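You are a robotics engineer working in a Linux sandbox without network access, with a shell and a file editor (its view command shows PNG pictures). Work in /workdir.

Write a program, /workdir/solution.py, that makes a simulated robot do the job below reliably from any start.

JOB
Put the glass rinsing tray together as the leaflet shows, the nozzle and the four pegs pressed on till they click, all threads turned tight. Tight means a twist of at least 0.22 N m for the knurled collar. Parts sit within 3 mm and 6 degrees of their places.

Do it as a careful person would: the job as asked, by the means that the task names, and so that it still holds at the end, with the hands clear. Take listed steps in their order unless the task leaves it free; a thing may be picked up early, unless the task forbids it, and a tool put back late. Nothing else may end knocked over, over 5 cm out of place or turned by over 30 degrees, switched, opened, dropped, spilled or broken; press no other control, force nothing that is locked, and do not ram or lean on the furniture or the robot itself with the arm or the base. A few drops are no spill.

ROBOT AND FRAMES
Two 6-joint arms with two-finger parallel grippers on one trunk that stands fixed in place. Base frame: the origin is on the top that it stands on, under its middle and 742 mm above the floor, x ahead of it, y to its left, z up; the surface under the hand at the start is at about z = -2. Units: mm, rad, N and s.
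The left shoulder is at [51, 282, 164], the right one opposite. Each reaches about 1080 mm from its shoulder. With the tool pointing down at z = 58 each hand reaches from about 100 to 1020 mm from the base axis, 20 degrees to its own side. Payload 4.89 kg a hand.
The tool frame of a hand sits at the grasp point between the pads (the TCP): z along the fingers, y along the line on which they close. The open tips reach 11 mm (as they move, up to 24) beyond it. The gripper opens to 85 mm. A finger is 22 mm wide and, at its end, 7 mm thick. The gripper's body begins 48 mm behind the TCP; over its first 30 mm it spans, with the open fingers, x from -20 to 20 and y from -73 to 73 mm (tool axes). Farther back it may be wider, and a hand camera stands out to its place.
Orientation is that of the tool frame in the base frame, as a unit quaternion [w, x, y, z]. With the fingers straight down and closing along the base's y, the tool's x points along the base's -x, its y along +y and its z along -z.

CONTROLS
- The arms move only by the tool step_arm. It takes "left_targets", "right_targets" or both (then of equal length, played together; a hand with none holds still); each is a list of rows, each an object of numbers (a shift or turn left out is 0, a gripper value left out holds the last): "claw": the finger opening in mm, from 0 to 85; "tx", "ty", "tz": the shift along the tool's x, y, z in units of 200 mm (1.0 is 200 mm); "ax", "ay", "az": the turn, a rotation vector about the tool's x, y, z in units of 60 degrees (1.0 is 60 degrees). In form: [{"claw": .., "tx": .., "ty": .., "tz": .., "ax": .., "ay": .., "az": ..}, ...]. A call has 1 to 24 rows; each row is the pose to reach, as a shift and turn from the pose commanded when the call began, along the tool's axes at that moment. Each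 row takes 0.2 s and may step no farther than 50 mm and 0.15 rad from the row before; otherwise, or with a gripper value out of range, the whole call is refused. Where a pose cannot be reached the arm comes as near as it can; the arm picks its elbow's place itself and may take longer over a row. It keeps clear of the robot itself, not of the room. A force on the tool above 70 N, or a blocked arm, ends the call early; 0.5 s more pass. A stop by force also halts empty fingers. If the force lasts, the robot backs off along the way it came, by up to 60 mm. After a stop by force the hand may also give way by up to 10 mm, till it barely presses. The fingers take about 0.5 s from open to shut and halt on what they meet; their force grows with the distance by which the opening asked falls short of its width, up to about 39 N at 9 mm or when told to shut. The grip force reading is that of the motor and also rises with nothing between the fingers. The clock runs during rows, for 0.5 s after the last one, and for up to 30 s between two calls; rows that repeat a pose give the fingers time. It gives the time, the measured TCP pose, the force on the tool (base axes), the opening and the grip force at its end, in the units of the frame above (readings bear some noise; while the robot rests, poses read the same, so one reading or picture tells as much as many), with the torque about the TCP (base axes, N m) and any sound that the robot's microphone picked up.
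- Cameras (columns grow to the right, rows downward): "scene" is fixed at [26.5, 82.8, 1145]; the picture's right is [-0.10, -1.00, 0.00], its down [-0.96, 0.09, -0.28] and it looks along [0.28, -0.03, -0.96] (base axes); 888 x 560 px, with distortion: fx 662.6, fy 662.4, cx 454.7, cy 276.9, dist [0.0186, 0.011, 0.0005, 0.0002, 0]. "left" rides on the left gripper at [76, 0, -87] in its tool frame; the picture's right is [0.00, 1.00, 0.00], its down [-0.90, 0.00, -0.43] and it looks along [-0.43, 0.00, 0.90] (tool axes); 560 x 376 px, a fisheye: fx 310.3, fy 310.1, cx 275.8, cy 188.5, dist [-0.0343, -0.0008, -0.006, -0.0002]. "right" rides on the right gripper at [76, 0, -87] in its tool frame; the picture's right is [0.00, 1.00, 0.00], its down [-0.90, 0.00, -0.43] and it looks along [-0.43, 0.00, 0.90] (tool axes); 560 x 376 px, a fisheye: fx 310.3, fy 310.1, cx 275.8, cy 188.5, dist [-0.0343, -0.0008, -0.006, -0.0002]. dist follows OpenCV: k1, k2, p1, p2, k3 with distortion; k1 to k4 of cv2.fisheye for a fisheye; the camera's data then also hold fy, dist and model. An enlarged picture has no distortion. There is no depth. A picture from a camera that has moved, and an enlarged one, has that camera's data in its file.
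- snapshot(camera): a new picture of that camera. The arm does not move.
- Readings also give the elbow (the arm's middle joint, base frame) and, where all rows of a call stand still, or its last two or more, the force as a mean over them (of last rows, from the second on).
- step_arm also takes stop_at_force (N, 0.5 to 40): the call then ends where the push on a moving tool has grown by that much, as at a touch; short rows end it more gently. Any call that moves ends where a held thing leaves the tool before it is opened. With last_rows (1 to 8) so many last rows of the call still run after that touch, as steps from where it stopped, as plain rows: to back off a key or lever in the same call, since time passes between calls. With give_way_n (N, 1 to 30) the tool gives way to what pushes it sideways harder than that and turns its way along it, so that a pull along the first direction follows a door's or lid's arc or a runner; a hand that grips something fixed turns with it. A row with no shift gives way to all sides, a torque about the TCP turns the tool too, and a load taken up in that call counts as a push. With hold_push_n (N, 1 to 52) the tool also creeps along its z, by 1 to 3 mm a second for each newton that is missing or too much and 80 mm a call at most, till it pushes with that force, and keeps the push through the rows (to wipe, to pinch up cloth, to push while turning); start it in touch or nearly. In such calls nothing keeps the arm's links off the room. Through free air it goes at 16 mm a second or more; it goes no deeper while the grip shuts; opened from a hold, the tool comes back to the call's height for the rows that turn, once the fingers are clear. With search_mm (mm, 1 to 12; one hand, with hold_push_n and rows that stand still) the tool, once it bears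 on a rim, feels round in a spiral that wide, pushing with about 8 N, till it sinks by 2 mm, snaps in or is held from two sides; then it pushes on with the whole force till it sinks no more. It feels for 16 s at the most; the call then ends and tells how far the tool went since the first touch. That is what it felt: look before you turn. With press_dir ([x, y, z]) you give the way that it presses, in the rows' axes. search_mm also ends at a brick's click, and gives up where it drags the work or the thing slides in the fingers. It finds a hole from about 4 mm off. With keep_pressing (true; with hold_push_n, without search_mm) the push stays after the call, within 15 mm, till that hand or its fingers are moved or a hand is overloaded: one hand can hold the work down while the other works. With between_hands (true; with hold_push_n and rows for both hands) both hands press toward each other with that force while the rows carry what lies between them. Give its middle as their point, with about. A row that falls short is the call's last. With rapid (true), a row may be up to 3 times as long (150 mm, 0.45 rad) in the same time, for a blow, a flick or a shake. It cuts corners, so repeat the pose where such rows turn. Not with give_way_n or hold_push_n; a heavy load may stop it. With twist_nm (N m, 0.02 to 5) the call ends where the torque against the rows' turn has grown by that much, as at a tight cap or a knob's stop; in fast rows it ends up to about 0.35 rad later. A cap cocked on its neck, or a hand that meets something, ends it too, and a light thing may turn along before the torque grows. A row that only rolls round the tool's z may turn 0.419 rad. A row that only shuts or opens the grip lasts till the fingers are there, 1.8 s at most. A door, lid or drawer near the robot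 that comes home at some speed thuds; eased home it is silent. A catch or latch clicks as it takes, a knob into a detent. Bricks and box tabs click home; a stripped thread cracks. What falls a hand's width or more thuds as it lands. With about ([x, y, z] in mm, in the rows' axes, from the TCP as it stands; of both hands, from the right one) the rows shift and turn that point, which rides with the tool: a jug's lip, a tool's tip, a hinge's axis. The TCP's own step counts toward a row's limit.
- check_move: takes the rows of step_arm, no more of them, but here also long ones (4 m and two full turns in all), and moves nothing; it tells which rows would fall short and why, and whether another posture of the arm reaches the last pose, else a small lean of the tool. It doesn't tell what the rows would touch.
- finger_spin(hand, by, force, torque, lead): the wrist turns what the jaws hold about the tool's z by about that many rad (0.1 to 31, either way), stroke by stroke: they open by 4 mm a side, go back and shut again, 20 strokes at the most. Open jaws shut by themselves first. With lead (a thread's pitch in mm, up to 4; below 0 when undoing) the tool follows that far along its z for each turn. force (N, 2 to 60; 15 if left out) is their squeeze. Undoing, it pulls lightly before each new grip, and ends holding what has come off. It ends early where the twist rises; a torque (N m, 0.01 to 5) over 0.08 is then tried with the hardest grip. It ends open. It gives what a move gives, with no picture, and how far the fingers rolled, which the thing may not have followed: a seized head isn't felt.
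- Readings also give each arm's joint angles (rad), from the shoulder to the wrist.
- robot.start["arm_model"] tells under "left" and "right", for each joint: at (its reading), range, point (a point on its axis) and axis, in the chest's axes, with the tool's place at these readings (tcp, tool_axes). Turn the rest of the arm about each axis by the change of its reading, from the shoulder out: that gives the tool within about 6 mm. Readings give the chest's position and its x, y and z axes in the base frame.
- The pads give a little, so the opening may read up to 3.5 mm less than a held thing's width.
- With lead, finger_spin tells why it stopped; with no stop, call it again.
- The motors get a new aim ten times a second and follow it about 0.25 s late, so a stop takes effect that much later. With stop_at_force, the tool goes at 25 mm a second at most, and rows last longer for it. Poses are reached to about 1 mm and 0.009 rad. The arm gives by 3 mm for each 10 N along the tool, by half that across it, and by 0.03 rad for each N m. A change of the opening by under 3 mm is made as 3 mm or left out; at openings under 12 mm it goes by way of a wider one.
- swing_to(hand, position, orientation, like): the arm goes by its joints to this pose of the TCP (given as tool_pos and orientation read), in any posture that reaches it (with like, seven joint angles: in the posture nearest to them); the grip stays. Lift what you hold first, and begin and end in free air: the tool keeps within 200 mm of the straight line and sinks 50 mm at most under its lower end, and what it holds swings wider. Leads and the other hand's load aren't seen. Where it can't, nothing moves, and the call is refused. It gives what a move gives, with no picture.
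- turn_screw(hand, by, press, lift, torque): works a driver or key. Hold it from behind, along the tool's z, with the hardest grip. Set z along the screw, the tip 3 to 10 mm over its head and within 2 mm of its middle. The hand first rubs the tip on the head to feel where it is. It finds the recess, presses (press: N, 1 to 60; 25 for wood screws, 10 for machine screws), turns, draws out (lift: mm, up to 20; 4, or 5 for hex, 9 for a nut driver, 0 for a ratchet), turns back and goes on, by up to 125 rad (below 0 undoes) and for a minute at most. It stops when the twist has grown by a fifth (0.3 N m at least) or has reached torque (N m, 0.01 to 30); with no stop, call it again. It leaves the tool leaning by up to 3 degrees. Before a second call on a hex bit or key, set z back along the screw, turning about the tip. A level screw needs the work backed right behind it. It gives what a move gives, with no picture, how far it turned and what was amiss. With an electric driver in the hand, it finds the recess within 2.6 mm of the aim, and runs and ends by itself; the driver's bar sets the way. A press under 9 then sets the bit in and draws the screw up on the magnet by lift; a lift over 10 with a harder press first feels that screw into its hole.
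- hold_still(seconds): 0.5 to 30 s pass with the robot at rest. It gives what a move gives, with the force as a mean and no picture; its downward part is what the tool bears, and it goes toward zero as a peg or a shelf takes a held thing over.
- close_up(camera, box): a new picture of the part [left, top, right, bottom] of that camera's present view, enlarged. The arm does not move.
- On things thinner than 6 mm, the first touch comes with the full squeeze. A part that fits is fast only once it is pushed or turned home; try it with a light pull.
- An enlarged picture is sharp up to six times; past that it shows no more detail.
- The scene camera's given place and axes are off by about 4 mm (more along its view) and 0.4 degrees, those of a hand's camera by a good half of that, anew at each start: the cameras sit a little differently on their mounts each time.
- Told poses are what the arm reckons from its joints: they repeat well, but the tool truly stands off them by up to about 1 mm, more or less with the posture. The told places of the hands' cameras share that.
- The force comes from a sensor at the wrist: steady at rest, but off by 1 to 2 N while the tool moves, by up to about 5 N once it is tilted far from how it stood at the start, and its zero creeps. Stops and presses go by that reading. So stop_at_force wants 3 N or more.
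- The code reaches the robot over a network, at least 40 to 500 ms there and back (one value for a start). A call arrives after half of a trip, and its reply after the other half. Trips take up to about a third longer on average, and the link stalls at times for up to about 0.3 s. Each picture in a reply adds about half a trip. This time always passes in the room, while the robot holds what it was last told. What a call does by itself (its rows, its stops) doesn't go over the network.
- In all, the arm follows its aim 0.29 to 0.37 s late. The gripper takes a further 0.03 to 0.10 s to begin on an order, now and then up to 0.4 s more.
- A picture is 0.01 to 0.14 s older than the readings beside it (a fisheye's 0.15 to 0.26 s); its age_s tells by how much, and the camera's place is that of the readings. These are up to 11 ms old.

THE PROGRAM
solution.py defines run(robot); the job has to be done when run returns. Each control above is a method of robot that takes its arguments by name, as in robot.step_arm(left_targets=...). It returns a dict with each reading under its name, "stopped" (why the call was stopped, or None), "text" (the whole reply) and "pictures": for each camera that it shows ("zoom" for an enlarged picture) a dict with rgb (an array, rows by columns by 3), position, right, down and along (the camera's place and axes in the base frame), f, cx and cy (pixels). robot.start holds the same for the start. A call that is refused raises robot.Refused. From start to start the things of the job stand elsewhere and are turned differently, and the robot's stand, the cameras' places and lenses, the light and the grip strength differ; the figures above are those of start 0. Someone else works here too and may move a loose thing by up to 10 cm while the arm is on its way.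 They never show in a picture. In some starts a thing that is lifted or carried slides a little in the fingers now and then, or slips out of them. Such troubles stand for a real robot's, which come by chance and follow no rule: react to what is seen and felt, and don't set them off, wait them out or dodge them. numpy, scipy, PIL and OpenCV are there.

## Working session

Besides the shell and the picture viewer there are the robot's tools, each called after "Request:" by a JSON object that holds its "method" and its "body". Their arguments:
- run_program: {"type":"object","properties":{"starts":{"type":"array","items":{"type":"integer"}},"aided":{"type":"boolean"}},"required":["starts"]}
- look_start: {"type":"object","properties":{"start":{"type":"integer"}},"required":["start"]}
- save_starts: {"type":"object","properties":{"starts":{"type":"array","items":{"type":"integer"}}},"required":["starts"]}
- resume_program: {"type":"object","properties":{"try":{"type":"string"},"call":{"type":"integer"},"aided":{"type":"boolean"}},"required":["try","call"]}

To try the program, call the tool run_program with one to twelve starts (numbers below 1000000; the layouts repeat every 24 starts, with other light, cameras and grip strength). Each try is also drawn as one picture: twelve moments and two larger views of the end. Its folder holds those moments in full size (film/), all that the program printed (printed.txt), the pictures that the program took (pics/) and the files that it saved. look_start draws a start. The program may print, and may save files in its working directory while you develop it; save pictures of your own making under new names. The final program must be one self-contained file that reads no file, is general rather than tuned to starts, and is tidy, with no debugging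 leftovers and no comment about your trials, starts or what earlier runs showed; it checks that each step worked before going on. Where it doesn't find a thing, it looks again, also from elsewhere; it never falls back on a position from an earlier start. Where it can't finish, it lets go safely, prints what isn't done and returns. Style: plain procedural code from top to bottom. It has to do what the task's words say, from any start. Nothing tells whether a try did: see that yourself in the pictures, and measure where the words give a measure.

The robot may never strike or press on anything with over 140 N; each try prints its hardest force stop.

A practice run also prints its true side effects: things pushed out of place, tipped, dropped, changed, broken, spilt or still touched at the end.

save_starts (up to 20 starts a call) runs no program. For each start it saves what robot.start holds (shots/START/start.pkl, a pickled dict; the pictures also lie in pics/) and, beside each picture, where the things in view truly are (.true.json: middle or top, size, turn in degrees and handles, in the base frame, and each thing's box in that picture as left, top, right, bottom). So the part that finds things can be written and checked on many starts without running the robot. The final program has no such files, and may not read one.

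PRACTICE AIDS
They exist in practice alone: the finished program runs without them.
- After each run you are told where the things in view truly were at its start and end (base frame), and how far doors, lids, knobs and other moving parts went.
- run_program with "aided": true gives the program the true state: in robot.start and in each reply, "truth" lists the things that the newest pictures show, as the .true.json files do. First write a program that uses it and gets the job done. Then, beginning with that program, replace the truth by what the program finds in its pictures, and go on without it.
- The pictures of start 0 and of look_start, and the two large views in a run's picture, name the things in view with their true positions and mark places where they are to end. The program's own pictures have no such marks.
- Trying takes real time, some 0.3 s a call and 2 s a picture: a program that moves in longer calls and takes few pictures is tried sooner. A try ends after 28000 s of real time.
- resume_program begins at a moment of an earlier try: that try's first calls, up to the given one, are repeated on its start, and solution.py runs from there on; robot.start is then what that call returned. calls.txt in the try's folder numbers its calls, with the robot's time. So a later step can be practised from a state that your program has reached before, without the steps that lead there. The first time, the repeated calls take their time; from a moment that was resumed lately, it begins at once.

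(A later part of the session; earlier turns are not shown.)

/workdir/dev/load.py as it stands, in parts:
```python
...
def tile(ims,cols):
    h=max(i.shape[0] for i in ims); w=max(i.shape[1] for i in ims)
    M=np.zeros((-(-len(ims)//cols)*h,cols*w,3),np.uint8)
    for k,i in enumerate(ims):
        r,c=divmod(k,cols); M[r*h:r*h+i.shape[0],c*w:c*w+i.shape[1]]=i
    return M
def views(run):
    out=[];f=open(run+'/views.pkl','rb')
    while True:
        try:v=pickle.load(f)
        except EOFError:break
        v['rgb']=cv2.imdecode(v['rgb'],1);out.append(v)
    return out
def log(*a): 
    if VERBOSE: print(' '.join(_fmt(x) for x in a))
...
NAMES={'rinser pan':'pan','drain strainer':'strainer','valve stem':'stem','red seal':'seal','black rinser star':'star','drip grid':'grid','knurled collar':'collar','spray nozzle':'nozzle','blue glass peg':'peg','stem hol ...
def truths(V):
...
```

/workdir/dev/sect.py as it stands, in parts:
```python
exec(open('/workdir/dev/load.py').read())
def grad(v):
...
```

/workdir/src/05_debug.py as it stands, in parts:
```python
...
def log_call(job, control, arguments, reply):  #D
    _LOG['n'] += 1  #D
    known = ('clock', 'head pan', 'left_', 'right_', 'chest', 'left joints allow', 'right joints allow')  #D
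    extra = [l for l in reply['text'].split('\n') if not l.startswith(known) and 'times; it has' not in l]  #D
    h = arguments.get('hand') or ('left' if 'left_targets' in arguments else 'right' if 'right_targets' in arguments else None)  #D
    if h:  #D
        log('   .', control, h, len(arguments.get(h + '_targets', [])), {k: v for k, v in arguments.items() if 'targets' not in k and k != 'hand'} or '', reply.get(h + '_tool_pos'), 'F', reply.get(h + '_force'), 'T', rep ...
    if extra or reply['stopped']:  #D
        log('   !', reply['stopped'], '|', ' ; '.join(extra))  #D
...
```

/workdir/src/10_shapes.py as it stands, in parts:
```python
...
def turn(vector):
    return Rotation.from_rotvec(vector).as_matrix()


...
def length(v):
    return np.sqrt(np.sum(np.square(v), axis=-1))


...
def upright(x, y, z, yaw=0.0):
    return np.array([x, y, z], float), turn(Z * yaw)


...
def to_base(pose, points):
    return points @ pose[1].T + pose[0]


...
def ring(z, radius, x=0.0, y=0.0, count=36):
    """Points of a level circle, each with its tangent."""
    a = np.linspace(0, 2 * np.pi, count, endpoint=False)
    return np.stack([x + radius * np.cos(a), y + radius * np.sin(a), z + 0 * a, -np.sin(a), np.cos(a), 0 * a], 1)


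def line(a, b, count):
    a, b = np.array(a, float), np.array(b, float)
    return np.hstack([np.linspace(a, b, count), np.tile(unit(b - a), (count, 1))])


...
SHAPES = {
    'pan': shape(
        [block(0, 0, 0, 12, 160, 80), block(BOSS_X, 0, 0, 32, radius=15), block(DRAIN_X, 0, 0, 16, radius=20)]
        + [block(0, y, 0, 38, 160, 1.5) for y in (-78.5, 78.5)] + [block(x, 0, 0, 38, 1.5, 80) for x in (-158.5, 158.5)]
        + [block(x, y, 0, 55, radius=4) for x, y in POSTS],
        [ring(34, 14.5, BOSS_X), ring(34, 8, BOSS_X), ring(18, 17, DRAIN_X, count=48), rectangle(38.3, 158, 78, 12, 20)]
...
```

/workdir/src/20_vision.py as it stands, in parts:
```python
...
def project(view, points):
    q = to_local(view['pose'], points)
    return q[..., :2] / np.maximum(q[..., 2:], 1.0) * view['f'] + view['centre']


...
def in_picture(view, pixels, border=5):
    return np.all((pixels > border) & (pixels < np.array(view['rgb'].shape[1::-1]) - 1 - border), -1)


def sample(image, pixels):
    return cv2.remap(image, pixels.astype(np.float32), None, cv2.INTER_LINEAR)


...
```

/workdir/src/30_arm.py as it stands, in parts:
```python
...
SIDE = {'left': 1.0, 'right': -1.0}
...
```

Request:
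{"method": "run_program", "body": {"starts": [36,37,38,39,40,41,42,43,44,45,46,47], "aided": true}}

```text
start 36: the program ran to its end; ended at 166 s after 121 calls; force stops 0; side effects: none; picture: runs/009_start36/film.png
truly, at the start (base frame, mm): rinser pan middle [257.0, 64.0, 20.0], turned -161.0 degrees; drain strainer middle [262.0, 247.0, 3.0], turned -62.0 degrees; valve stem middle [398.0, -384.0, 35.0], turned -79.0 degrees; red seal middle [428.0, -187.0, -3.0], turned -73.0 degrees; black rinser star middle [136.0, -271.0, -1.0], turned 55.0 degrees; drip grid middle [499.0, 342.0, 15.0], turned -69.0 degrees; drip grid middle [197.0, 431.0, 15.0], turned -173.0 degrees; knurled collar middle [557.0, -333.0, 5.0], turned 89.0 degrees; spray nozzle middle [301.0, 359.0, 3.0], turned -130.0 degrees; blue glass peg middle [303.0, -221.0, 2.0], turned 141.0 degrees; blue glass peg middle [334.0, -119.0, 2.0], turned -93.0 degrees; blue glass peg middle [319.0, -377.0, 2.0], turned -17.0 degrees; blue glass peg middle [469.0, -338.0, 2.0], turned 150.0 degrees; leaflet middle [567.0, 22.0, 125.0], turned -82.0 degrees; stem holder middle [398.0, -384.0, 3.0], turned -79.0 degrees
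truly, at the end (base frame, mm): rinser pan middle [257.0, 64.0, 20.0], turned -161.0 degrees; drain strainer middle [262.0, 247.0, 3.0], turned -62.0 degrees; valve stem middle [398.0, -384.0, 35.0], turned -79.0 degrees; red seal middle [428.0, -187.0, -3.0], turned -73.0 degrees; black rinser star middle [136.0, -271.0, -1.0], turned 55.0 degrees; drip grid middle [499.0, 342.0, 15.0], turned -69.0 degrees; drip grid middle [197.0, 431.0, 15.0], turned -173.0 degrees; knurled collar middle [557.0, -333.0, 5.0], turned 89.0 degrees; spray nozzle middle [301.0, 359.0, 3.0], turned -130.0 degrees; blue glass peg middle [303.0, -221.0, 2.0], turned 141.0 degrees; blue glass peg middle [334.0, -119.0, 2.0], turned -93.0 degrees; blue glass peg middle [319.0, -377.0, 2.0], turned -17.0 degrees; blue glass peg middle [469.0, -338.0, 2.0], turned 150.0 degrees

start 37: the program ran to its end; ended at 174 s after 120 calls; force stops 0; side effects: none; picture: runs/009_start37/film.png
truly, at the start (base frame, mm): rinser pan middle [159.0, 187.0, 19.0], turned 1.0 degrees; drain strainer middle [510.0, 338.0, 2.0], turned -14.0 degrees; valve stem middle [422.0, -338.0, 34.0], turned -114.0 degrees; red seal middle [131.0, -25.0, -4.0], turned -150.0 degrees; black rinser star middle [181.0, -257.0, -2.0], turned -41.0 degrees; drip grid middle [417.0, 159.0, 14.0], turned -13.0 degrees; drip grid middle [326.0, 435.0, 14.0], turned 82.0 degrees; knurled collar middle [620.0, -283.0, 4.0], turned 146.0 degrees; spray nozzle middle [526.0, 279.0, 2.0], turned -24.0 degrees; blue glass peg middle [389.0, -388.0, 1.0], turned -179.0 degrees; blue glass peg middle [331.0, -299.0, 1.0], turned 140.0 degrees; blue glass peg middle [461.0, -216.0, 1.0], turned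 -7.0 degrees; blue glass peg middle [531.0, -104.0, 3.0], turned 97.0 degrees; leaflet middle [644.0, 39.0, 124.0], turned -83.0 degrees; stem holder middle [422.0, -338.0, 2.0], turned -114.0 degrees
truly, at the end (base frame, mm): rinser pan middle [159.0, 187.0, 19.0], turned 1.0 degrees; drain strainer middle [510.0, 338.0, 2.0], turned -14.0 degrees; valve stem middle [422.0, -338.0, 34.0], turned -114.0 degrees; red seal middle [131.0, -25.0, -4.0], turned -150.0 degrees; black rinser star middle [181.0, -257.0, -2.0], turned -41.0 degrees; drip grid middle [417.0, 159.0, 14.0], turned -13.0 degrees; drip grid middle [326.0, 435.0, 14.0], turned 82.0 degrees; knurled collar middle [620.0, -283.0, 4.0], turned 146.0 degrees; spray nozzle middle [526.0, 279.0, 2.0], turned -24.0 degrees; blue glass peg middle [389.0, -388.0, 1.0], turned -179.0 degrees; blue glass peg middle [331.0, -299.0, 1.0], turned 140.0 degrees; blue glass peg middle [461.0, -216.0, 1.0], turned -7.0 degrees; blue glass peg middle [531.0, -104.0, 3.0], turned 97.0 degrees; red chilli oil pot middle [378.0, 852.0, 24.0], turned -85.0 degrees

start 38: the program ran to its end; ended at 207 s after 119 calls; force stops 0; side effects: none; picture: runs/009_start38/film.png
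truly, at the start (base frame, mm): rinser pan middle [290.0, -98.0, 18.0], turned -87.0 degrees; drain strainer middle [454.0, -33.0, 1.0], turned 90.0 degrees; valve stem middle [401.0, -425.0, 33.0], turned -111.0 degrees; red seal middle [462.0, -163.0, -5.0], turned 84.0 degrees; black rinser star middle [190.0, -504.0, -2.0], turned -169.0 degrees; drip grid middle [230.0, 159.0, 14.0], turned -65.0 degrees; drip grid middle [295.0, 335.0, 14.0], turned -72.0 degrees; knurled collar middle [283.0, -321.0, 3.0], turned -109.0 degrees; spray nozzle middle [449.0, -94.0, 1.0], turned -42.0 degrees; blue glass peg middle [512.0, -391.0, 1.0], turned -137.0 degrees; blue glass peg middle [361.0, -308.0, 1.0], turned -161.0 degrees; blue glass peg middle [380.0, -543.0, 1.0], turned -104.0 degrees; blue glass peg middle [432.0, -255.0, 1.0], turned -121.0 degrees; leaflet middle [604.0, -67.0, 123.0], turned -84.0 degrees; stem holder middle [401.0, -425.0, 2.0], turned -111.0 degrees
truly, at the end (base frame, mm): rinser pan middle [290.0, -98.0, 18.0], turned -87.0 degrees; drain strainer middle [454.0, -33.0, 1.0], turned 90.0 degrees; valve stem middle [401.0, -425.0, 33.0], turned -111.0 degrees; red seal middle [462.0, -163.0, -5.0], turned 84.0 degrees; black rinser star middle [190.0, -504.0, -2.0], turned -169.0 degrees; drip grid middle [230.0, 159.0, 14.0], turned -65.0 degrees; drip grid middle [295.0, 335.0, 14.0], turned -72.0 degrees; knurled collar middle [283.0, -321.0, 3.0], turned -109.0 degrees; spray nozzle middle [449.0, -94.0, 1.0], turned -42.0 degrees; blue glass peg middle [512.0, -391.0, 1.0], turned -137.0 degrees; blue glass peg middle [361.0, -308.0, 1.0], turned -161.0 degrees; blue glass peg middle [380.0, -543.0, 1.0], turned -104.0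 degrees; blue glass peg middle [432.0, -255.0, 1.0], turned -121.0 degrees; red chilli oil pot middle [374.0, 759.0, 23.0], turned -87.0 degrees; stem holder middle [401.0, -425.0, 2.0], turned -111.0 degrees

start 39: the program ran to its end; ended at 164 s after 119 calls; force stops 0; side effects: none; picture: runs/009_start39/film.png
truly, at the start (base frame, mm): rinser pan middle [192.0, 141.0, 23.0], turned 0.0 degrees; drain strainer middle [149.0, 327.0, 6.0], turned 41.0 degrees; valve stem middle [330.0, -285.0, 38.0], turned -126.0 degrees; red seal middle [449.0, -423.0, 0.0], turned 78.0 degrees; black rinser star middle [139.0, -149.0, 2.0], turned 4.0 degrees; drip grid middle [293.0, 285.0, 18.0], turned -92.0 degrees; drip grid middle [321.0, 472.0, 18.0], turned 8.0 degrees; knurled collar middle [203.0, -347.0, 8.0], turned -152.0 degrees; spray nozzle middle [419.0, 387.0, 6.0], turned -44.0 degrees; blue glass peg middle [483.0, -311.0, 5.0], turned -8.0 degrees; blue glass peg middle [178.0, -244.0, 5.0], turned -86.0 degrees; blue glass peg middle [256.0, -84.0, 5.0], turned -99.0 degrees; blue glass peg middle [405.0, 72.0, 5.0], turned 112.0 degrees; leaflet middle [561.0, 83.0, 128.0], turned -92.0 degrees; stem holder middle [330.0, -285.0, 6.0], turned -126.0 degrees
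truly, at the end (base frame, mm): rinser pan middle [192.0, 141.0, 23.0], turned 0.0 degrees; drain strainer middle [149.0, 327.0, 6.0], turned 41.0 degrees; valve stem middle [330.0, -285.0, 38.0], turned -126.0 degrees; red seal middle [449.0, -423.0, 0.0], turned 78.0 degrees; black rinser star middle [139.0, -149.0, 2.0], turned 4.0 degrees; drip grid middle [293.0, 285.0, 18.0], turned -92.0 degrees; drip grid middle [321.0, 472.0, 18.0], turned 8.0 degrees; knurled collar middle [203.0, -347.0, 8.0], turned -152.0 degrees; spray nozzle middle [419.0, 387.0, 6.0], turned -44.0 degrees; blue glass peg middle [483.0, -311.0, 5.0], turned -8.0 degrees; blue glass peg middle [178.0, -244.0, 5.0], turned -86.0 degrees; blue glass peg middle [256.0, -84.0, 5.0], turned -99.0 degrees; blue glass peg middle [405.0, 72.0, 5.0], turned 112.0 degrees

start 40: the program ran to its end; ended at 168 s after 119 calls; force stops 0; side effects: none; picture: runs/009_start40/film.png
truly, at the start (base frame, mm): rinser pan middle [253.0, 62.0, 26.0], turned -171.0 degrees; drain strainer middle [460.0, 389.0, 9.0], turned 131.0 degrees; valve stem middle [320.0, -301.0, 41.0], turned -111.0 degrees; red seal middle [438.0, -83.0, 3.0], turned -102.0 degrees; black rinser star middle [357.0, -155.0, 6.0], turned 178.0 degrees; drip grid middle [375.0, 278.0, 22.0], turned 177.0 degrees; drip grid middle [332.0, 459.0, 22.0], turned 51.0 degrees; knurled collar middle [91.0, -211.0, 11.0], turned -117.0 degrees; spray nozzle middle [134.0, 186.0, 9.0], turned -122.0 degrees; blue glass peg middle [358.0, -67.0, 9.0], turned 93.0 degrees; blue glass peg middle [554.0, -339.0, 9.0], turned 167.0 degrees; blue glass peg middle [316.0, -399.0, 9.0], turned -103.0 degrees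; blue glass peg middle [418.0, -242.0, 9.0], turned -69.0 degrees; leaflet middle [576.0, 114.0, 131.0], turned -89.0 degrees; stem holder middle [320.0, -301.0, 10.0], turned -111.0 degrees
truly, at the end (base frame, mm): rinser pan middle [253.0, 62.0, 26.0], turned -171.0 degrees; drain strainer middle [460.0, 389.0, 9.0], turned 131.0 degrees; valve stem middle [320.0, -301.0, 41.0], turned -111.0 degrees; red seal middle [438.0, -83.0, 3.0], turned -102.0 degrees; black rinser star middle [357.0, -155.0, 6.0], turned 178.0 degrees; drip grid middle [375.0, 278.0, 22.0], turned 177.0 degrees; drip grid middle [332.0, 459.0, 22.0], turned 51.0 degrees; spray nozzle middle [134.0, 186.0, 9.0], turned -122.0 degrees; blue glass peg middle [358.0, -67.0, 9.0], turned 93.0 degrees; blue glass peg middle [554.0, -339.0, 9.0], turned 167.0 degrees; blue glass peg middle [316.0, -399.0, 9.0], turned -103.0 degrees; blue glass peg middle [418.0, -242.0, 9.0], turned -69.0 degrees

start 41: the program ran to its end; ended at 186 s after 119 calls; force stops 0; side effects: none; picture: runs/009_start41/film.png
truly, at the start (base frame, mm): rinser pan middle [220.0, -33.0, 20.0], turned -79.0 degrees; drain strainer middle [370.0, 2.0, 3.0], turned -59.0 degrees; valve stem middle [248.0, -431.0, 35.0], turned -87.0 degrees; red seal middle [427.0, -147.0, -3.0], turned 124.0 degrees; black rinser star middle [347.0, -307.0, 0.0], turned 8.0 degrees; drip grid middle [266.0, 225.0, 16.0], turned -90.0 degrees; drip grid middle [272.0, 382.0, 16.0], turned -45.0 degrees; knurled collar middle [60.0, -164.0, 5.0], turned 79.0 degrees; spray nozzle middle [368.0, 265.0, 3.0], turned 22.0 degrees; blue glass peg middle [384.0, -407.0, 3.0], turned -31.0 degrees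; blue glass peg middle [379.0, -551.0, 3.0], turned 16.0 degrees; blue glass peg middle [499.0, -341.0, 3.0], turned 121.0 degrees; blue glass peg middle [256.0, -282.0, 3.0], turned 14.0 degrees; leaflet middle [562.0, -32.0, 126.0], turned -88.0 degrees; stem holder middle [248.0, -431.0, 4.0], turned -87.0 degrees
truly, at the end (base frame, mm): rinser pan middle [220.0, -33.0, 20.0], turned -79.0 degrees; drain strainer middle [370.0, 2.0, 3.0], turned -59.0 degrees; valve stem middle [248.0, -431.0, 35.0], turned -87.0 degrees; red seal middle [427.0, -147.0, -3.0], turned 124.0 degrees; black rinser star middle [347.0, -307.0, 0.0], turned 8.0 degrees; drip grid middle [266.0, 225.0, 16.0], turned -90.0 degrees; drip grid middle [272.0, 382.0, 16.0], turned -45.0 degrees; knurled collar middle [60.0, -164.0, 5.0], turned 79.0 degrees; spray nozzle middle [368.0, 265.0, 3.0], turned 22.0 degrees; blue glass peg middle [384.0, -407.0, 3.0], turned -31.0 degrees; blue glass peg middle [379.0, -551.0, 3.0], turned 16.0 degrees; blue glass peg middle [499.0, -341.0, 3.0], turned 121.0 degrees; blue glass peg middle [256.0, -282.0, 3.0], turned 14.0 degrees

start 42: the program ran to its end; ended at 196 s after 120 calls; force stops 0; side effects: none; picture: runs/009_start42/film.png
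truly, at the start (base frame, mm): rinser pan middle [258.0, 149.0, 20.0], turned 78.0 degrees; drain strainer middle [426.0, 281.0, 3.0], turned 124.0 degrees; valve stem middle [397.0, -227.0, 35.0], turned -112.0 degrees; red seal middle [581.0, -106.0, -3.0], turned -148.0 degrees; black rinser star middle [176.0, -153.0, 0.0], turned -175.0 degrees; drip grid middle [493.0, 522.0, 16.0], turned -174.0 degrees; drip grid middle [270.0, 582.0, 16.0], turned 80.0 degrees; knurled collar middle [450.0, -26.0, 5.0], turned -180.0 degrees; spray nozzle middle [362.0, 394.0, 3.0], turned 74.0 degrees; blue glass peg middle [498.0, -271.0, 3.0], turned 176.0 degrees; blue glass peg middle [349.0, -143.0, 3.0], turned 167.0 degrees; blue glass peg middle [428.0, -145.0, 3.0], turned -105.0 degrees; blue glass peg middle [233.0, -254.0, 3.0], turned -104.0 degrees; leaflet middle [585.0, 188.0, 125.0], turned -85.0 degrees; stem holder middle [397.0, -227.0, 4.0], turned -112.0 degrees
truly, at the end (base frame, mm): rinser pan middle [258.0, 149.0, 20.0], turned 78.0 degrees; drain strainer middle [426.0, 281.0, 3.0], turned 124.0 degrees; valve stem middle [397.0, -227.0, 35.0], turned -112.0 degrees; red seal middle [581.0, -106.0, -3.0], turned -148.0 degrees; black rinser star middle [176.0, -153.0, 0.0], turned -175.0 degrees; drip grid middle [493.0, 522.0, 16.0], turned -174.0 degrees; drip grid middle [270.0, 582.0, 16.0], turned 80.0 degrees; knurled collar middle [450.0, -26.0, 5.0], turned -180.0 degrees; spray nozzle middle [362.0, 394.0, 3.0], turned 74.0 degrees; blue glass peg middle [498.0, -271.0, 3.0], turned 176.0 degrees; blue glass peg middle [349.0, -143.0, 3.0], turned 167.0 degrees; blue glass peg middle [428.0, -145.0, 3.0], turned -105.0 degrees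; blue glass peg middle [233.0, -254.0, 3.0], turned -104.0 degrees

start 43: the program ran to its end; ended at 221 s after 119 calls; force stops 0; side effects: none; picture: runs/009_start43/film.png
truly, at the start (base frame, mm): rinser pan middle [276.0, -39.0, 19.0], turned -95.0 degrees; drain strainer middle [429.0, -12.0, 2.0], turned -168.0 degrees; valve stem middle [423.0, -486.0, 34.0], turned -91.0 degrees; red seal middle [449.0, -377.0, -4.0], turned 160.0 degrees; black rinser star middle [197.0, -279.0, -2.0], turned -95.0 degrees; drip grid middle [187.0, 227.0, 14.0], turned -102.0 degrees; drip grid middle [386.0, 306.0, 14.0], turned -30.0 degrees; knurled collar middle [420.0, -226.0, 4.0], turned 105.0 degrees; spray nozzle middle [524.0, 283.0, 2.0], turned 57.0 degrees; blue glass peg middle [217.0, -450.0, 1.0], turned 46.0 degrees; blue glass peg middle [437.0, -110.0, 1.0], turned -29.0 degrees; blue glass peg middle [250.0, -582.0, 1.0], turned -81.0 degrees; blue glass peg middle [367.0, -330.0, 1.0], turned -144.0 degrees; leaflet middle [642.0, -97.0, 124.0], turned -94.0 degrees; stem holder middle [423.0, -486.0, 2.0], turned -91.0 degrees
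truly, at the end (base frame, mm): rinser pan middle [276.0, -39.0, 19.0], turned -95.0 degrees; drain strainer middle [429.0, -12.0, 2.0], turned -168.0 degrees; valve stem middle [423.0, -486.0, 34.0], turned -91.0 degrees; red seal middle [449.0, -377.0, -4.0], turned 160.0 degrees; black rinser star middle [197.0, -279.0, -2.0], turned -95.0 degrees; drip grid middle [187.0, 227.0, 14.0], turned -102.0 degrees; drip grid middle [386.0, 306.0, 14.0], turned -30.0 degrees; knurled collar middle [420.0, -226.0, 4.0], turned 105.0 degrees; spray nozzle middle [524.0, 283.0, 2.0], turned 57.0 degrees; blue glass peg middle [217.0, -450.0, 1.0], turned 46.0 degrees; blue glass peg middle [437.0, -110.0, 1.0], turned -29.0 degrees; blue glass peg middle [250.0, -582.0, 1.0], turned -81.0 degrees; blue glass peg middle [367.0, -330.0, 1.0], turned -144.0 degrees; red chilli oil pot middle [521.0, 784.0, 24.0], turned -94.0 degrees; stem holder middle [423.0, -486.0, 2.0], turned -91.0 degrees

start 44: the program ran to its end; ended at 180 s after 119 calls; force stops 1, the hardest at 76 N; side effects: none; picture: runs/009_start44/film.png
truly, at the start (base frame, mm): rinser pan middle [168.0, -65.0, 26.0], turned -87.0 degrees; drain strainer middle [309.0, 32.0, 9.0], turned -171.0 degrees; valve stem middle [361.0, -323.0, 41.0], turned -85.0 degrees; red seal middle [285.0, -295.0, 3.0], turned 95.0 degrees; black rinser star middle [470.0, -228.0, 6.0], turned -84.0 degrees; drip grid middle [81.0, 191.0, 22.0], turned 68.0 degrees; drip grid middle [312.0, 461.0, 22.0], turned 99.0 degrees; knurled collar middle [484.0, -402.0, 11.0], turned -65.0 degrees; spray nozzle middle [202.0, 204.0, 9.0], turned 12.0 degrees; blue glass peg middle [340.0,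 -76.0, 9.0], turned 22.0 degrees; blue glass peg middle [210.0, -486.0, 9.0], turned -162.0 degrees; blue glass peg middle [248.0, -368.0, 9.0], turned 160.0 degrees; leaflet middle [508.0, 88.0, 131.0], turned -84.0 degrees; stem holder middle [361.0, -323.0, 10.0], turned -85.0 degrees
truly, at the end (base frame, mm): rinser pan middle [168.0, -65.0, 26.0], turned -87.0 degrees; drain strainer middle [309.0, 32.0, 9.0], turned -171.0 degrees; valve stem middle [361.0, -323.0, 41.0], turned -85.0 degrees; red seal middle [285.0, -295.0, 3.0], turned 95.0 degrees; black rinser star middle [470.0, -228.0, 6.0], turned -84.0 degrees; drip grid middle [81.0, 191.0, 22.0], turned 68.0 degrees; drip grid middle [312.0, 461.0, 22.0], turned 99.0 degrees; knurled collar middle [484.0, -402.0, 11.0], turned -65.0 degrees; spray nozzle middle [202.0, 204.0, 9.0], turned 12.0 degrees; blue glass peg middle [340.0, -76.0, 9.0], turned 22.0 degrees; blue glass peg middle [210.0, -486.0, 9.0], turned -162.0 degrees; blue glass peg middle [112.0, -308.0, 9.0], turned 178.0 degrees; blue glass peg middle [248.0, -368.0, 9.0], turned 160.0 degrees
cal [ 1.01  0.25  1.61  1.62  1.5  -2.84] the arm stopped on its way: stopped in row 11 (left hand): the force on the tool passed its limit at 76 N (the readings are from after the stop); the commanded pose is now the measured one

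start 45: the program ran to its end; ended at 174 s after 118 calls; force stops 0; side effects: none; picture: runs/009_start45/film.png
truly, at the start (base frame, mm): rinser pan middle [257.0, 42.0, 24.0], turned -86.0 degrees; drain strainer middle [343.0, 435.0, 7.0], turned 96.0 degrees; valve stem middle [390.0, -333.0, 39.0], turned -106.0 degrees; red seal middle [304.0, -202.0, 1.0], turned 86.0 degrees; black rinser star middle [166.0, -245.0, 3.0], turned 55.0 degrees; drip grid middle [345.0, 321.0, 19.0], turned -85.0 degrees; drip grid middle [199.0, 353.0, 19.0], turned -178.0 degrees; knurled collar middle [512.0, -227.0, 9.0], turned 62.0 degrees; spray nozzle middle [456.0, 243.0, 7.0], turned -128.0 degrees; blue glass peg middle [331.0, -428.0, 6.0], turned -128.0 degrees; blue glass peg middle [190.0, -360.0, 6.0], turned 137.0 degrees; blue glass peg middle [425.0, -34.0, 6.0], turned -7.0 degrees; blue glass peg middle [450.0, -128.0, 6.0], turned 116.0 degrees; leaflet middle [608.0, 61.0, 129.0], turned -89.0 degrees; stem holder middle [390.0, -333.0, 7.0], turned -106.0 degrees
truly, at the end (base frame, mm): rinser pan middle [257.0, 42.0, 24.0], turned -86.0 degrees; drain strainer middle [343.0, 435.0, 7.0], turned 96.0 degrees; valve stem middle [390.0, -333.0, 39.0], turned -106.0 degrees; red seal middle [304.0, -202.0, 1.0], turned 86.0 degrees; black rinser star middle [166.0, -245.0, 3.0], turned 55.0 degrees; drip grid middle [345.0, 321.0, 19.0], turned -85.0 degrees; drip grid middle [199.0, 353.0, 19.0], turned -178.0 degrees; knurled collar middle [512.0, -227.0, 9.0], turned 62.0 degrees; spray nozzle middle [456.0, 243.0, 7.0], turned -128.0 degrees; blue glass peg middle [331.0, -428.0, 6.0], turned -128.0 degrees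; blue glass peg middle [190.0, -360.0, 6.0], turned 137.0 degrees; blue glass peg middle [425.0, -34.0, 6.0], turned -7.0 degrees; blue glass peg middle [450.0, -128.0, 6.0], turned 116.0 degrees

start 46: the program ran to its end; ended at 162 s after 118 calls; force stops 0; side effects: none; picture: runs/009_start46/film.png
truly, at the start (base frame, mm): rinser pan middle [258.0, 8.0, 26.0], turned -65.0 degrees; drain strainer middle [389.0, 289.0, 9.0], turned 79.0 degrees; valve stem middle [341.0, -351.0, 41.0], turned -126.0 degrees; red seal middle [547.0, -241.0, 3.0], turned 25.0 degrees; black rinser star middle [319.0, -236.0, 5.0], turned -88.0 degrees; drip grid middle [226.0, 275.0, 21.0], turned -67.0 degrees; drip grid middle [460.0, 436.0, 21.0], turned 12.0 degrees; knurled collar middle [204.0, -404.0, 11.0], turned 90.0 degrees; spray nozzle middle [441.0, 190.0, 9.0], turned 161.0 degrees; blue glass peg middle [233.0, -212.0, 8.0], turned 166.0 degrees; blue glass peg middle [412.0, -450.0, 8.0], turned 113.0 degrees; blue glass peg middle [446.0, -240.0, 8.0], turned -61.0 degrees; blue glass peg middle [563.0, -319.0, 8.0], turned 77.0 degrees; leaflet middle [604.0, 30.0, 131.0], turned -86.0 degrees; stem holder middle [341.0, -351.0, 9.0], turned -126.0 degrees
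truly, at the end (base frame, mm): rinser pan middle [258.0, 8.0, 26.0], turned -65.0 degrees; drain strainer middle [389.0, 289.0, 9.0], turned 79.0 degrees; valve stem middle [341.0, -351.0, 41.0], turned -126.0 degrees; red seal middle [547.0, -241.0, 3.0], turned 25.0 degrees; black rinser star middle [319.0, -236.0, 5.0], turned -88.0 degrees; drip grid middle [226.0, 275.0, 21.0], turned -67.0 degrees; drip grid middle [460.0, 436.0, 21.0], turned 12.0 degrees; knurled collar middle [204.0, -404.0, 11.0], turned 90.0 degrees; spray nozzle middle [441.0, 190.0, 9.0], turned 161.0 degrees; blue glass peg middle [233.0, -212.0, 8.0], turned 166.0 degrees; blue glass peg middle [412.0, -450.0, 8.0], turned 113.0 degrees; blue glass peg middle [446.0, -240.0, 8.0], turned -61.0 degrees; blue glass peg middle [563.0, -319.0, 8.0], turned 77.0 degrees

start 47: the program ran to its end; ended at 182 s after 119 calls; force stops 0; side effects: none; picture: runs/009_start47/film.png
truly, at the start (base frame, mm): rinser pan middle [272.0, -93.0, 24.0], turned -88.0 degrees; drain strainer middle [147.0, -39.0, 7.0], turned 157.0 degrees; valve stem middle [356.0, -487.0, 39.0], turned -71.0 degrees; red seal middle [432.0, -199.0, 1.0], turned -165.0 degrees; black rinser star middle [350.0, -357.0, 4.0], turned -158.0 degrees; drip grid middle [310.0, 146.0, 20.0], turned -89.0 degrees; drip grid middle [324.0, 306.0, 20.0], turned -80.0 degrees; knurled collar middle [524.0, -503.0, 9.0], turned 42.0 degrees; spray nozzle middle [166.0, 119.0, 7.0], turned 44.0 degrees; blue glass peg middle [390.0, -50.0, 7.0], turned 105.0 degrees; blue glass peg middle [446.0, -542.0, 7.0], turned -154.0 degrees; blue glass peg middle [583.0, -382.0, 7.0], turned 35.0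 degrees; leaflet middle [587.0, -108.0, 129.0], turned -93.0 degrees; stem holder middle [356.0, -487.0, 8.0], turned -71.0 degrees
truly, at the end (base frame, mm): rinser pan middle [272.0, -93.0, 24.0], turned -88.0 degrees; drain strainer middle [147.0, -39.0, 7.0], turned 157.0 degrees; valve stem middle [356.0, -487.0, 39.0], turned -71.0 degrees; red seal middle [432.0, -199.0, 1.0], turned -165.0 degrees; black rinser star middle [350.0, -357.0, 4.0], turned -158.0 degrees; drip grid middle [310.0, 146.0, 20.0], turned -89.0 degrees; drip grid middle [324.0, 306.0, 20.0], turned -80.0 degrees; knurled collar middle [524.0, -503.0, 9.0], turned 42.0 degrees; spray nozzle middle [166.0, 119.0, 7.0], turned 44.0 degrees; blue glass peg middle [390.0, -50.0, 7.0], turned 105.0 degrees; blue glass peg middle [446.0, -542.0, 7.0], turned -154.0 degrees; blue glass peg middle [132.0, -549.0, 7.0], turned 157.0 degrees; blue glass peg middle [583.0, -382.0, 7.0], turned 35.0 degrees; red chilli oil pot middle [444.0, 743.0, 29.0], turned -92.0 degrees; yellow mustard pot middle [417.0, 824.0, 29.0], turned -92.0 degrees; stem holder middle [356.0, -487.0, 8.0], turned -71.0 degrees
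```

```bash
cd /workdir && grep -B3 -A3 '!' runs/009_start44/log.txt | cut -c1-300; ls runs/009_start44/film; grep -n '^8[0-9] \|^9[0-2] ' runs/009_start44/calls.txt | tr '\n' ';'
```

```text
[71 v22 86s] tile 90 -230.0 [-9.0, -195.4, 408.4] ax[0.359, -0.131, -0.924] yaw69.7
[72 v22 89s]    . step_arm right 18  [523.0, -633.4, 373.9] F [-0.1, 0.1, 0.0] T [-0.03, 0.01, 0.0] w 85.2 0.1
[73 v22 92s]    . step_arm left 20  [565.4, 488.7, 472.6] F [0.2, -0.5, 0.6] T [0.1, 0.07, -0.01] w 85.2 0.1
[73 v22 92s]    ! stopped in row 11 (left hand): the force on the tool passed its limit at 76 N (the readings are from after the stop); the commanded pose is now the measured one | stops so far: 1, the hardest at 76 N ; stopped in row 11 (left hand): the force on the tool passed its limit at 76 N (t
[74 v22 93s]    ! None | stops so far: 1, the hardest at 76 N
[76 v23 97s]    . step_arm left 20  [312.6, -20.3, 272.8] F [1.2, -0.2, 0.5] T [0.03, 0.18, 0.0] w 85.2 0.0
[76 v23 97s]    ! None | stops so far: 1, the hardest at 76 N
[77 v23 99s]    . step_arm left 6  [140.2, -65.0, 213.8] F [0.0, 0.4, 0.6] T [-0.06, 0.02, -0.02] w 85.2 0.1
[77 v23 99s]    ! None | stops so far: 1, the hardest at 76 N
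[78 v23 100s]    ! None | stops so far: 1, the hardest at 76 N
[80 v24 104s]    . step_arm left 19  [157.6, -9.4, 207.4] F [1.3, -0.6, 0.1] T [0.09, 0.17, -0.06] w 85.2 0.0
[80 v24 104s]    ! None | stops so far: 1, the hardest at 76 N
[81 v24 105s]    ! None | stops so far: 1, the hardest at 76 N
[83 v25 109s]    . step_arm left 14  [266.3, -64.9, 188.1] F [0.8, 1.6, 1.2] T [-0.2, 0.01, 0.11] w 85.2 0.0
[83 v25 109s]    ! None | stops so far: 1, the hardest at 76 N
[84 v25 110s]    ! None | stops so far: 1, the hardest at 76 N
[86 v26 113s]    . step_arm left 8  [111.9, -65.3, 208.1] F [-0.6, -0.8, 0.1] T [0.1, -0.09, 0.02] w 85.2 0.1
[86 v26 113s]    ! None | stops so far: 1, the hardest at 76 N
[87 v26 114s]    ! None | stops so far: 1, the hardest at 76 N
[89 v27 117s]    . step_arm left 10  [140.0, -113.8, 207.4] F [-1.3, -0.8, -0.1] T [0.08, -0.19, -0.02] w 85.2 0.2
[89 v27 117s]    ! None | stops so far: 1, the hardest at 76 N
[90 v27 118s]    ! None | stops so far: 1, the hardest at 76 N
[92 v28 121s]    . step_arm left 9  [150.0, 31.9, 187.9] F [3.3, 1.2, 1.2] T [0.0, 0.41, -0.3] w 85.2 0.0
[92 v28 121s]    ! None | stops so far: 1, the hardest at 76 N
[93 v28 122s]    ! None | stops so far: 1, the hardest at 76 N
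[95 v29 126s]    . step_arm left 20  [540.0, 574.8, 410.7] F [0.2, -1.0, -0.1] T [0.16, 0.03, -0.02] w 85.2 0.1
[95 v29 126s]    ! None | stops so far: 1, the hardest at 76 N
[96 v29 128s]    . step_arm left 3  [522.0, 633.5, 374.9] F [0.3, -0.6, 0.2] T [0.09, 0.04, -0.01] w 85.2 0.0
[96 v29 128s]    ! None | stops so far: 1, the hardest at 76 N
[97 v29 132s]    . step_arm right 20  [401.7, -164.5, 332.8] F [-0.6, -0.3, -0.1] T [0.07, -0.05, 0.02] w 85.2 0.1
[97 v29 132s]    ! None | stops so far: 1, the hardest at 76 N
[98 v29 135s]    . step_arm right 14  [139.9, -65.0, 215.9] F [0.0, -0.3, 0.2] T [0.04, 0.04, 0.02] w 85.2 0.1
[98 v29 135s]    ! None | stops so far: 1, the hardest at 76 N
[99 v29 136s]    ! None | stops so far: 1, the hardest at 76 N
[101 v30 140s]    . step_arm right 19  [158.1, -120.9, 207.2] F [0.0, -1.0, 0.0] T [0.12, 0.02, -0.02] w 85.2 0.1
[101 v30 140s]    ! None | stops so far: 1, the hardest at 76 N
[102 v30 141s]    ! None | stops so far: 1, the hardest at 76 N
[104 v31 144s]    . step_arm right 9  [118.0, 20.6, 186.9] F [-1.0, 0.1, -0.5] T [0.02, -0.08, 0.11] w 85.2 0.0
[104 v31 144s]    ! None | stops so far: 1, the hardest at 76 N
[105 v31 146s]    ! None | stops so far: 1, the hardest at 76 N
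[107 v32 149s]    . step_arm right 9  [217.8, 21.1, 188.6] F [-0.1, 0.8, -1.3] T [-0.11, 0.07, 0.08] w 85.2 0.2
[107 v32 149s]    ! None | stops so far: 1, the hardest at 76 N
[108 v32 150s]    ! None | stops so far: 1, the hardest at 76 N
[110 v33 152s]    . step_arm right 9  [267.1, -65.7, 188.4] F [0.9, -0.4, -2.1] T [0.06, 0.28, -0.03] w 85.2 0.1
[110 v33 152s]    ! None | stops so far: 1, the hardest at 76 N
[111 v33 153s]    ! None | stops so far: 1, the hardest at 76 N
[113 v34 156s]    . step_arm right 14  [157.5, -8.5, 207.5] F [0.1, 0.0, -0.5] T [0.03, 0.03, 0.02] w 85.2 0.1
[113 v34 156s]    ! None | stops so far: 1, the hardest at 76 N
[114 v34 157s]    ! None | stops so far: 1, the hardest at 76 N
[116 v35 160s]    . step_arm right 9  [118.3, -150.3, 187.8] F [0.6, -2.5, 0.7] T [0.2, 0.12, 0.1] w 85.2 0.1
[116 v35 160s]    ! None | stops so far: 1, the hardest at 76 N
[117 v35 161s]    ! None | stops so far: 1, the hardest at 76 N
[119 v36 166s]    . step_arm right 18  [523.5, -633.1, 372.3] F [-0.2, 0.1, -0.4] T [-0.01, 0.0, 0.01] w 85.2 0.1
[119 v36 166s]    ! None | stops so far: 1, the hardest at 76 N
00_0s.png
01_13s.png
02_30s.png
03_43s.png
04_57s.png
05_67s.png
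06_86s.png
07_104s.png
08_119s.png
09_136s.png
10_166s.png
11_180s.png
80:80 112.7 s step_arm;81:81 113.9 s hold_still;82:82 114.1 s close_up;83:83 117.8 s step_arm;84:84 119.0 s hold_still;85:85 119.2 s close_up;86:86 121.8 s step_arm;87:87 122.9 s hold_still;88:88 123.1 s close_up;89:89 126.1 s step_arm;90:90 127.2 s hold_still;91:91 127.4 s close_up;92:92 130.2 s step_arm;
```

View /workdir/runs/009_start44/film.png

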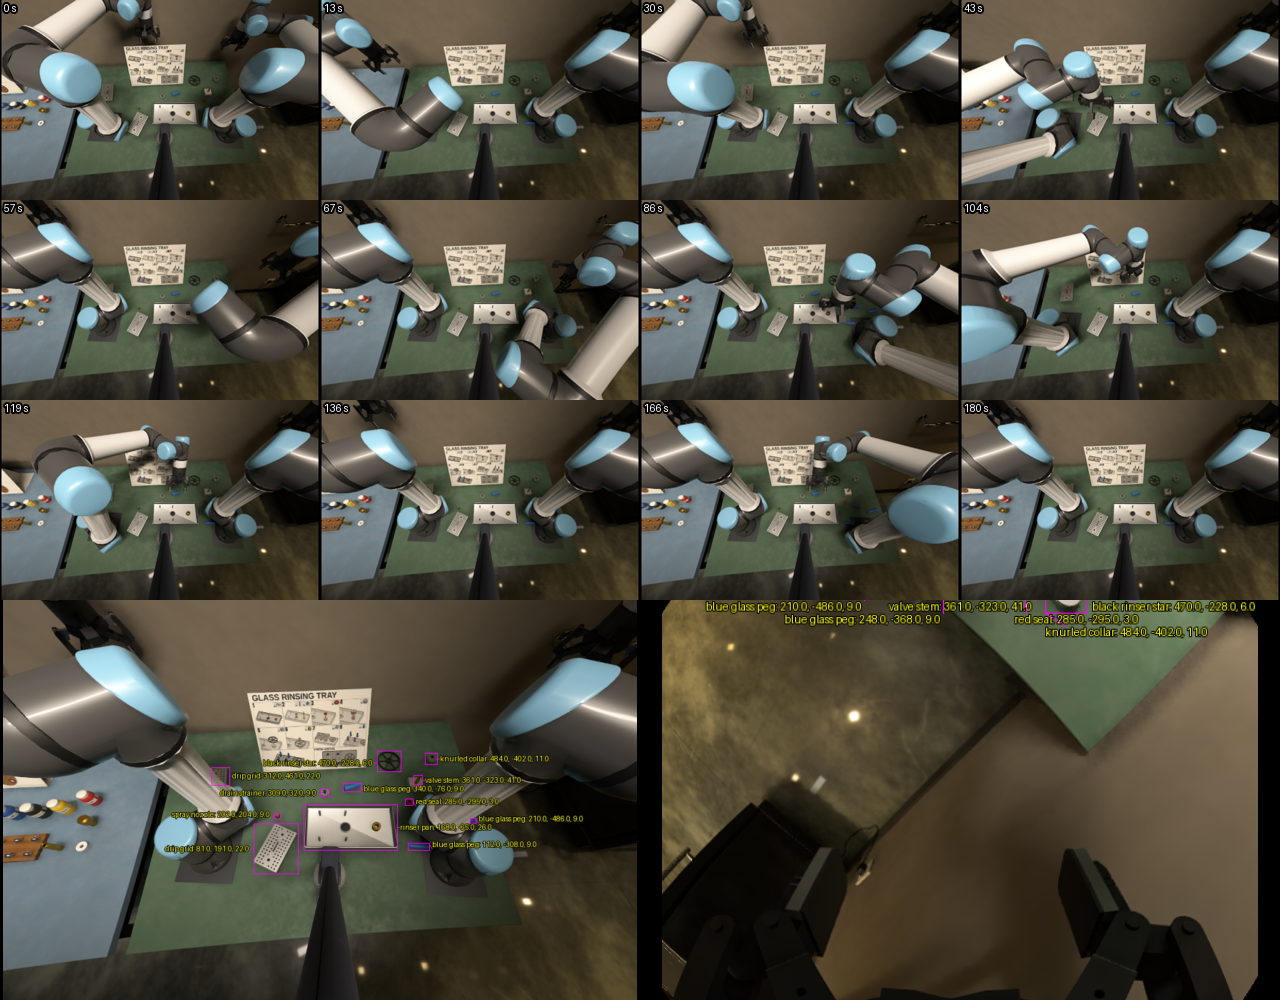

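```bash
cd /workdir && sed -i "s/known = ('clock',/known = ('clock', 'stop',/" src/05_debug.py && cat > dev/mosaic.py <<'E'
exec(open('/workdir/dev/load.py').read())
ims=[]
xs,ys=np.meshgrid(np.arange(950,-100,-6.),np.arange(900,-900,-6.),indexing='ij')
P=np.stack([xs,ys,0*xs-5],-1)
for s in range(24,48):
    V=views(glob.glob(f'runs/00[89]_start{s}')[0])[:22]
    M=np.zeros((*xs.shape,3),np.uint8);B=np.full(xs.shape,1e9)
    for v in V:
        px=project(v,P);d=length(px-280)+1e9*~in_picture(v,px)
        m=d<B;M[m]=sample(cv2.blur(v['rgb'],(5,5)),px)[m];B[m]=d[m]
    M=(255*(M[:,:,::-1]/255.)**.7).astype(np.uint8)
    for x in (600,700,800): M[int((950-x)/6),::3]=(0,255,255)
    cv2.putText(M,str(s),(3,12),0,.45,(255,255,255));ims.append(M)
cv2.imwrite('v/a.png',tile(ims,4))
E
python3 dev/mosaic.py
```

```text
(no output)
```

View /workdir/v/a.png

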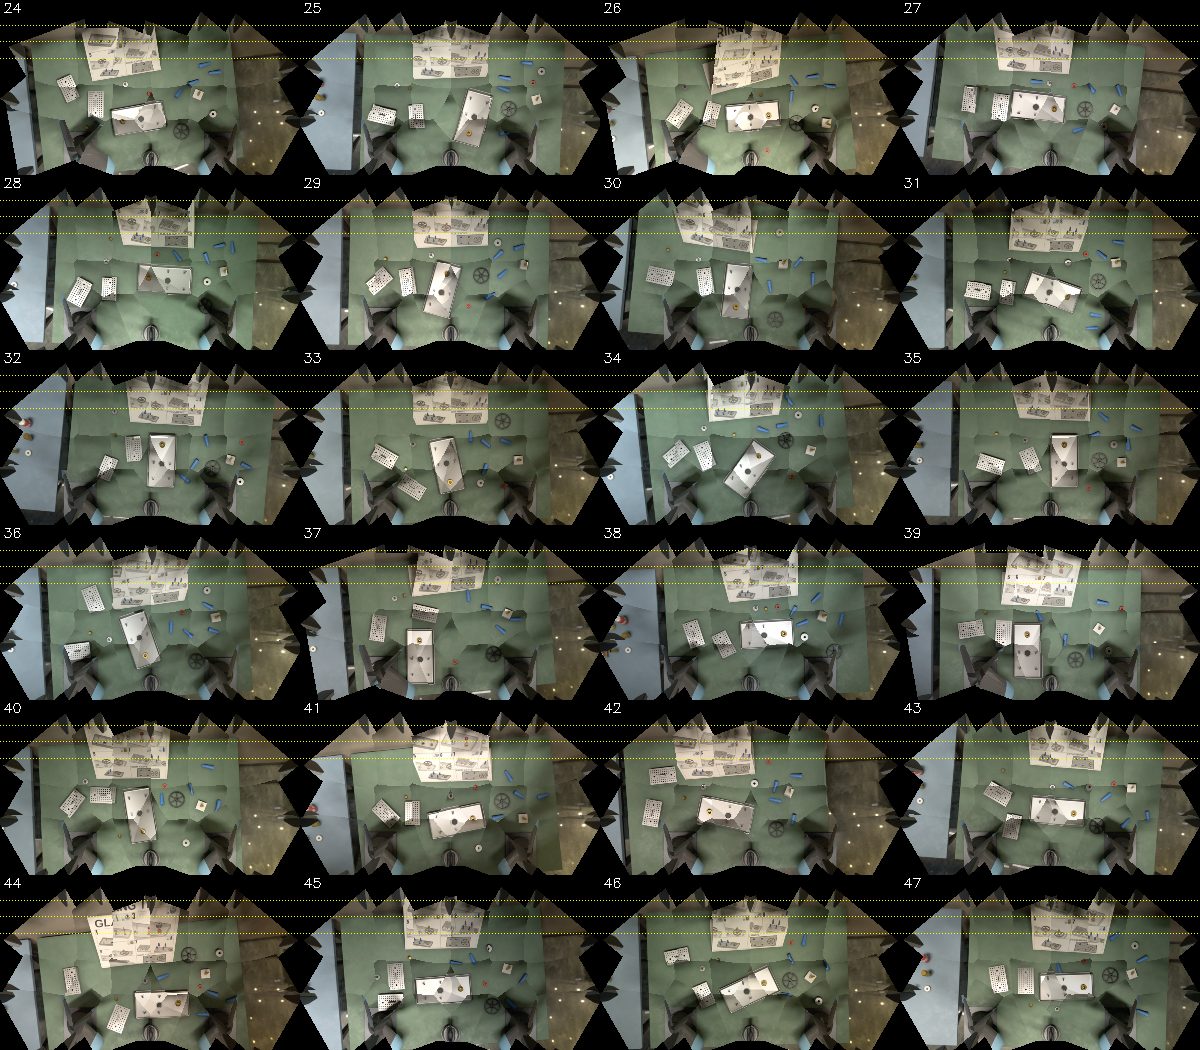

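```bash
cd /workdir && cat >> dev/load.py <<'E'
def survey_run(s): return glob.glob(f'/workdir/runs/00[89]_start{s}')[0]
def true_pose(t,flip=False):
    k=NAMES[t['name']]
    if k=='peg':
        a=np.radians(t['yaw']+(90 if flip else -90));R=turn(Z*a)@turn(Y*np.radians(t['tilt']))
        return np.array(t['centre'])-35.5*R[:,2],R
    return upright(*t['centre'][:2],t['foot_top_z'][0],np.radians(t['yaw']))
E
cat > dev/crops.py <<'E'
exec(open('/workdir/dev/load.py').read())
C={}
for s in range(24,48):
    V=views(survey_run(s));T=truths(V)
    for t in T:
        k=NAMES.get(t['name'])
        if k in(None,'leaflet','pan','holder'):continue
        c=np.array(t['centre'])
        for v in V[:22]:
            px=project(v,c)
            if in_picture(v,px,50):
                n=int(2.6*max(SHAPES[k]['size'],18)*v['f']/length(c-v['pose'][0]))
                C.setdefault(k,[]).append(cv2.resize(cv2.getRectSubPix(v['rgb'][:,:,::-1].copy(),(n,n),tuple(px)),(90,90),interpolation=cv2.INTER_CUBIC))
rg=np.random.default_rng(1)
print({k:len(c) for k,c in C.items()})
cv2.imwrite('v/a.png',tile([C[k][i] for k in C for i in rg.choice(len(C[k]),15,replace=False)],15))
E
python3 dev/crops.py
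```

```text
{'strainer': 77, 'stem': 55, 'seal': 70, 'star': 77, 'grid': 140, 'collar': 57, 'nozzle': 63, 'peg': 275}
```

View /workdir/v/a.png

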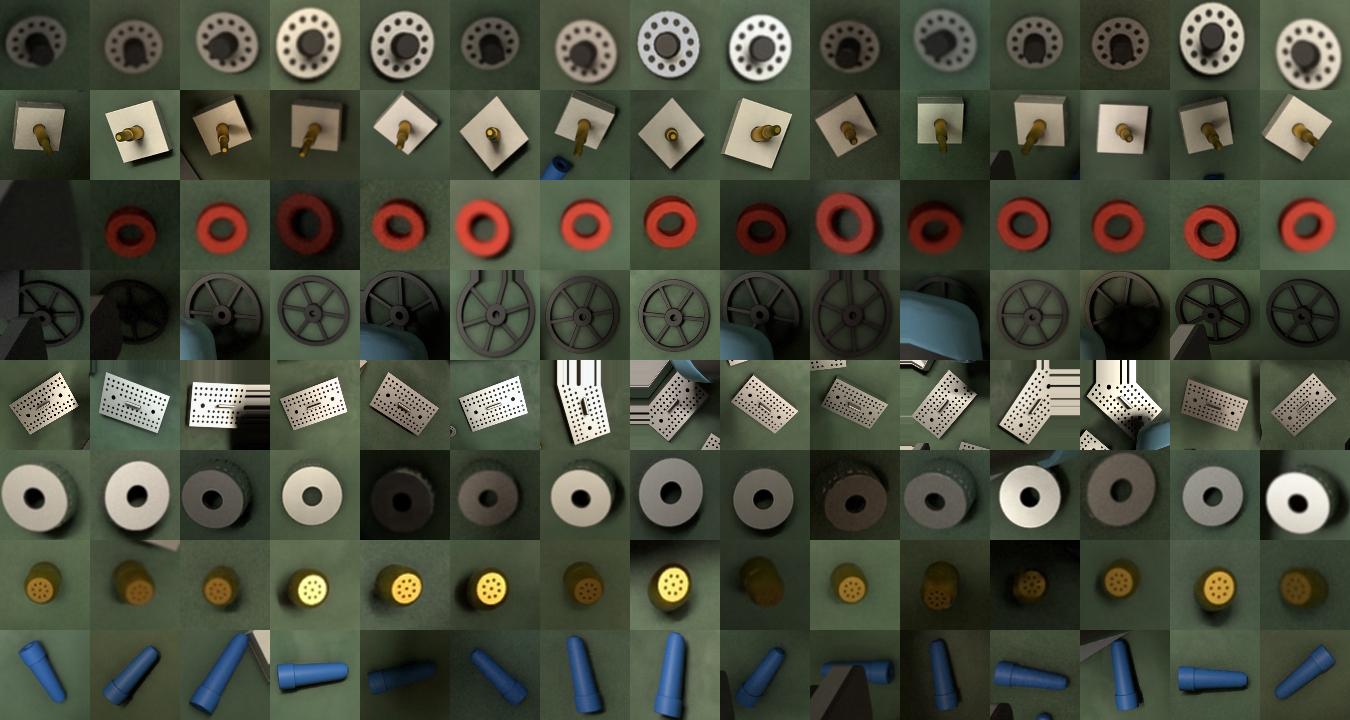

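```bash
cd /workdir && cat > dev/tint.py <<'E'
exec(open('/workdir/dev/load.py').read())
def tints(rgb):
    logs = np.log(cv2.GaussianBlur(rgb.astype(np.float32),(0,0),1.2) + 4)
    return np.ascontiguousarray(logs[..., ::2] - logs[..., 1:2])
im=np.zeros((800,900,3),np.uint8)
def put(t,c):
    for a in np.atleast_2d(t): cv2.circle(im,(int(350+a[0]*280),int(330-a[1]*280)),1,c,-1)
for g in np.arange(-1.5,2,.25):
    cv2.line(im,(int(350+g*280),0),(int(350+g*280),800),(50,50,50) if g else (120,120,120));cv2.line(im,(0,int(330-g*280)),(900,int(330-g*280)),(50,50,50) if g else (120,120,120))
rg=np.random.default_rng(0);refs=[]
PT={'seal':(ring(9,10,count=3)[:,:3],(0,0,255)),'nozzle':(np.array([[0,0,5.],[0,0,12],[2,0,21]]),(0,255,255)),'stem':(np.array([[0,0,25.],[0,0,60]]),(0,160,255)),'peg':(np.array([[0,0,30.]]),(255,80,0)),'collar':(ring(25,14,count=2)[:,:3],(255,255,255)),'star':(ring(14,8,count=2)[:,:3],(255,0,255)),'pan':(ring(34,11,96,count=2)[:,:3],(100,200,200)),'holder':(ring(22,20,count=2)[:,:3],(160,160,160))}
for s in range(24,48):
    V=views(survey_run(s));T=truths(V);V=V[:22]
    for h in SIDE:
        W=[v for v in V if v['hand']==h]
        for v in W: v['t']=tints(v['rgb'])
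        al=np.concatenate([v['t'][::8,::8].reshape(-1,2) for v in W])
        ref=np.median(al[(al<-0.05).all(1)],0);refs.append(ref)
        for v in W:
            px=project(v,np.c_[rg.uniform(230,420,40),rg.uniform(-500,500,40),np.zeros(40)]);px=px[in_picture(v,px,70)]
            if len(px):put(sample(v['t'],px[None])[0]-ref,(0,150,0))
            for t in T:
                k=NAMES.get(t['name'])
                if k in PT:
                    px=project(v,to_base(true_pose(t),PT[k][0]))
                    if in_picture(v,px,70).all(): put(sample(v['t'],px[None])[0]-ref,PT[k][1])
print(np.min(refs,0),np.median(refs,0),np.max(refs,0))
cv2.imwrite('v/a.png',im)
E
python3 dev/tint.py
```

```text
[-0.23906326 -0.3554927 ] [-0.1484617  -0.27573884] [-0.07900858 -0.20226026]
```

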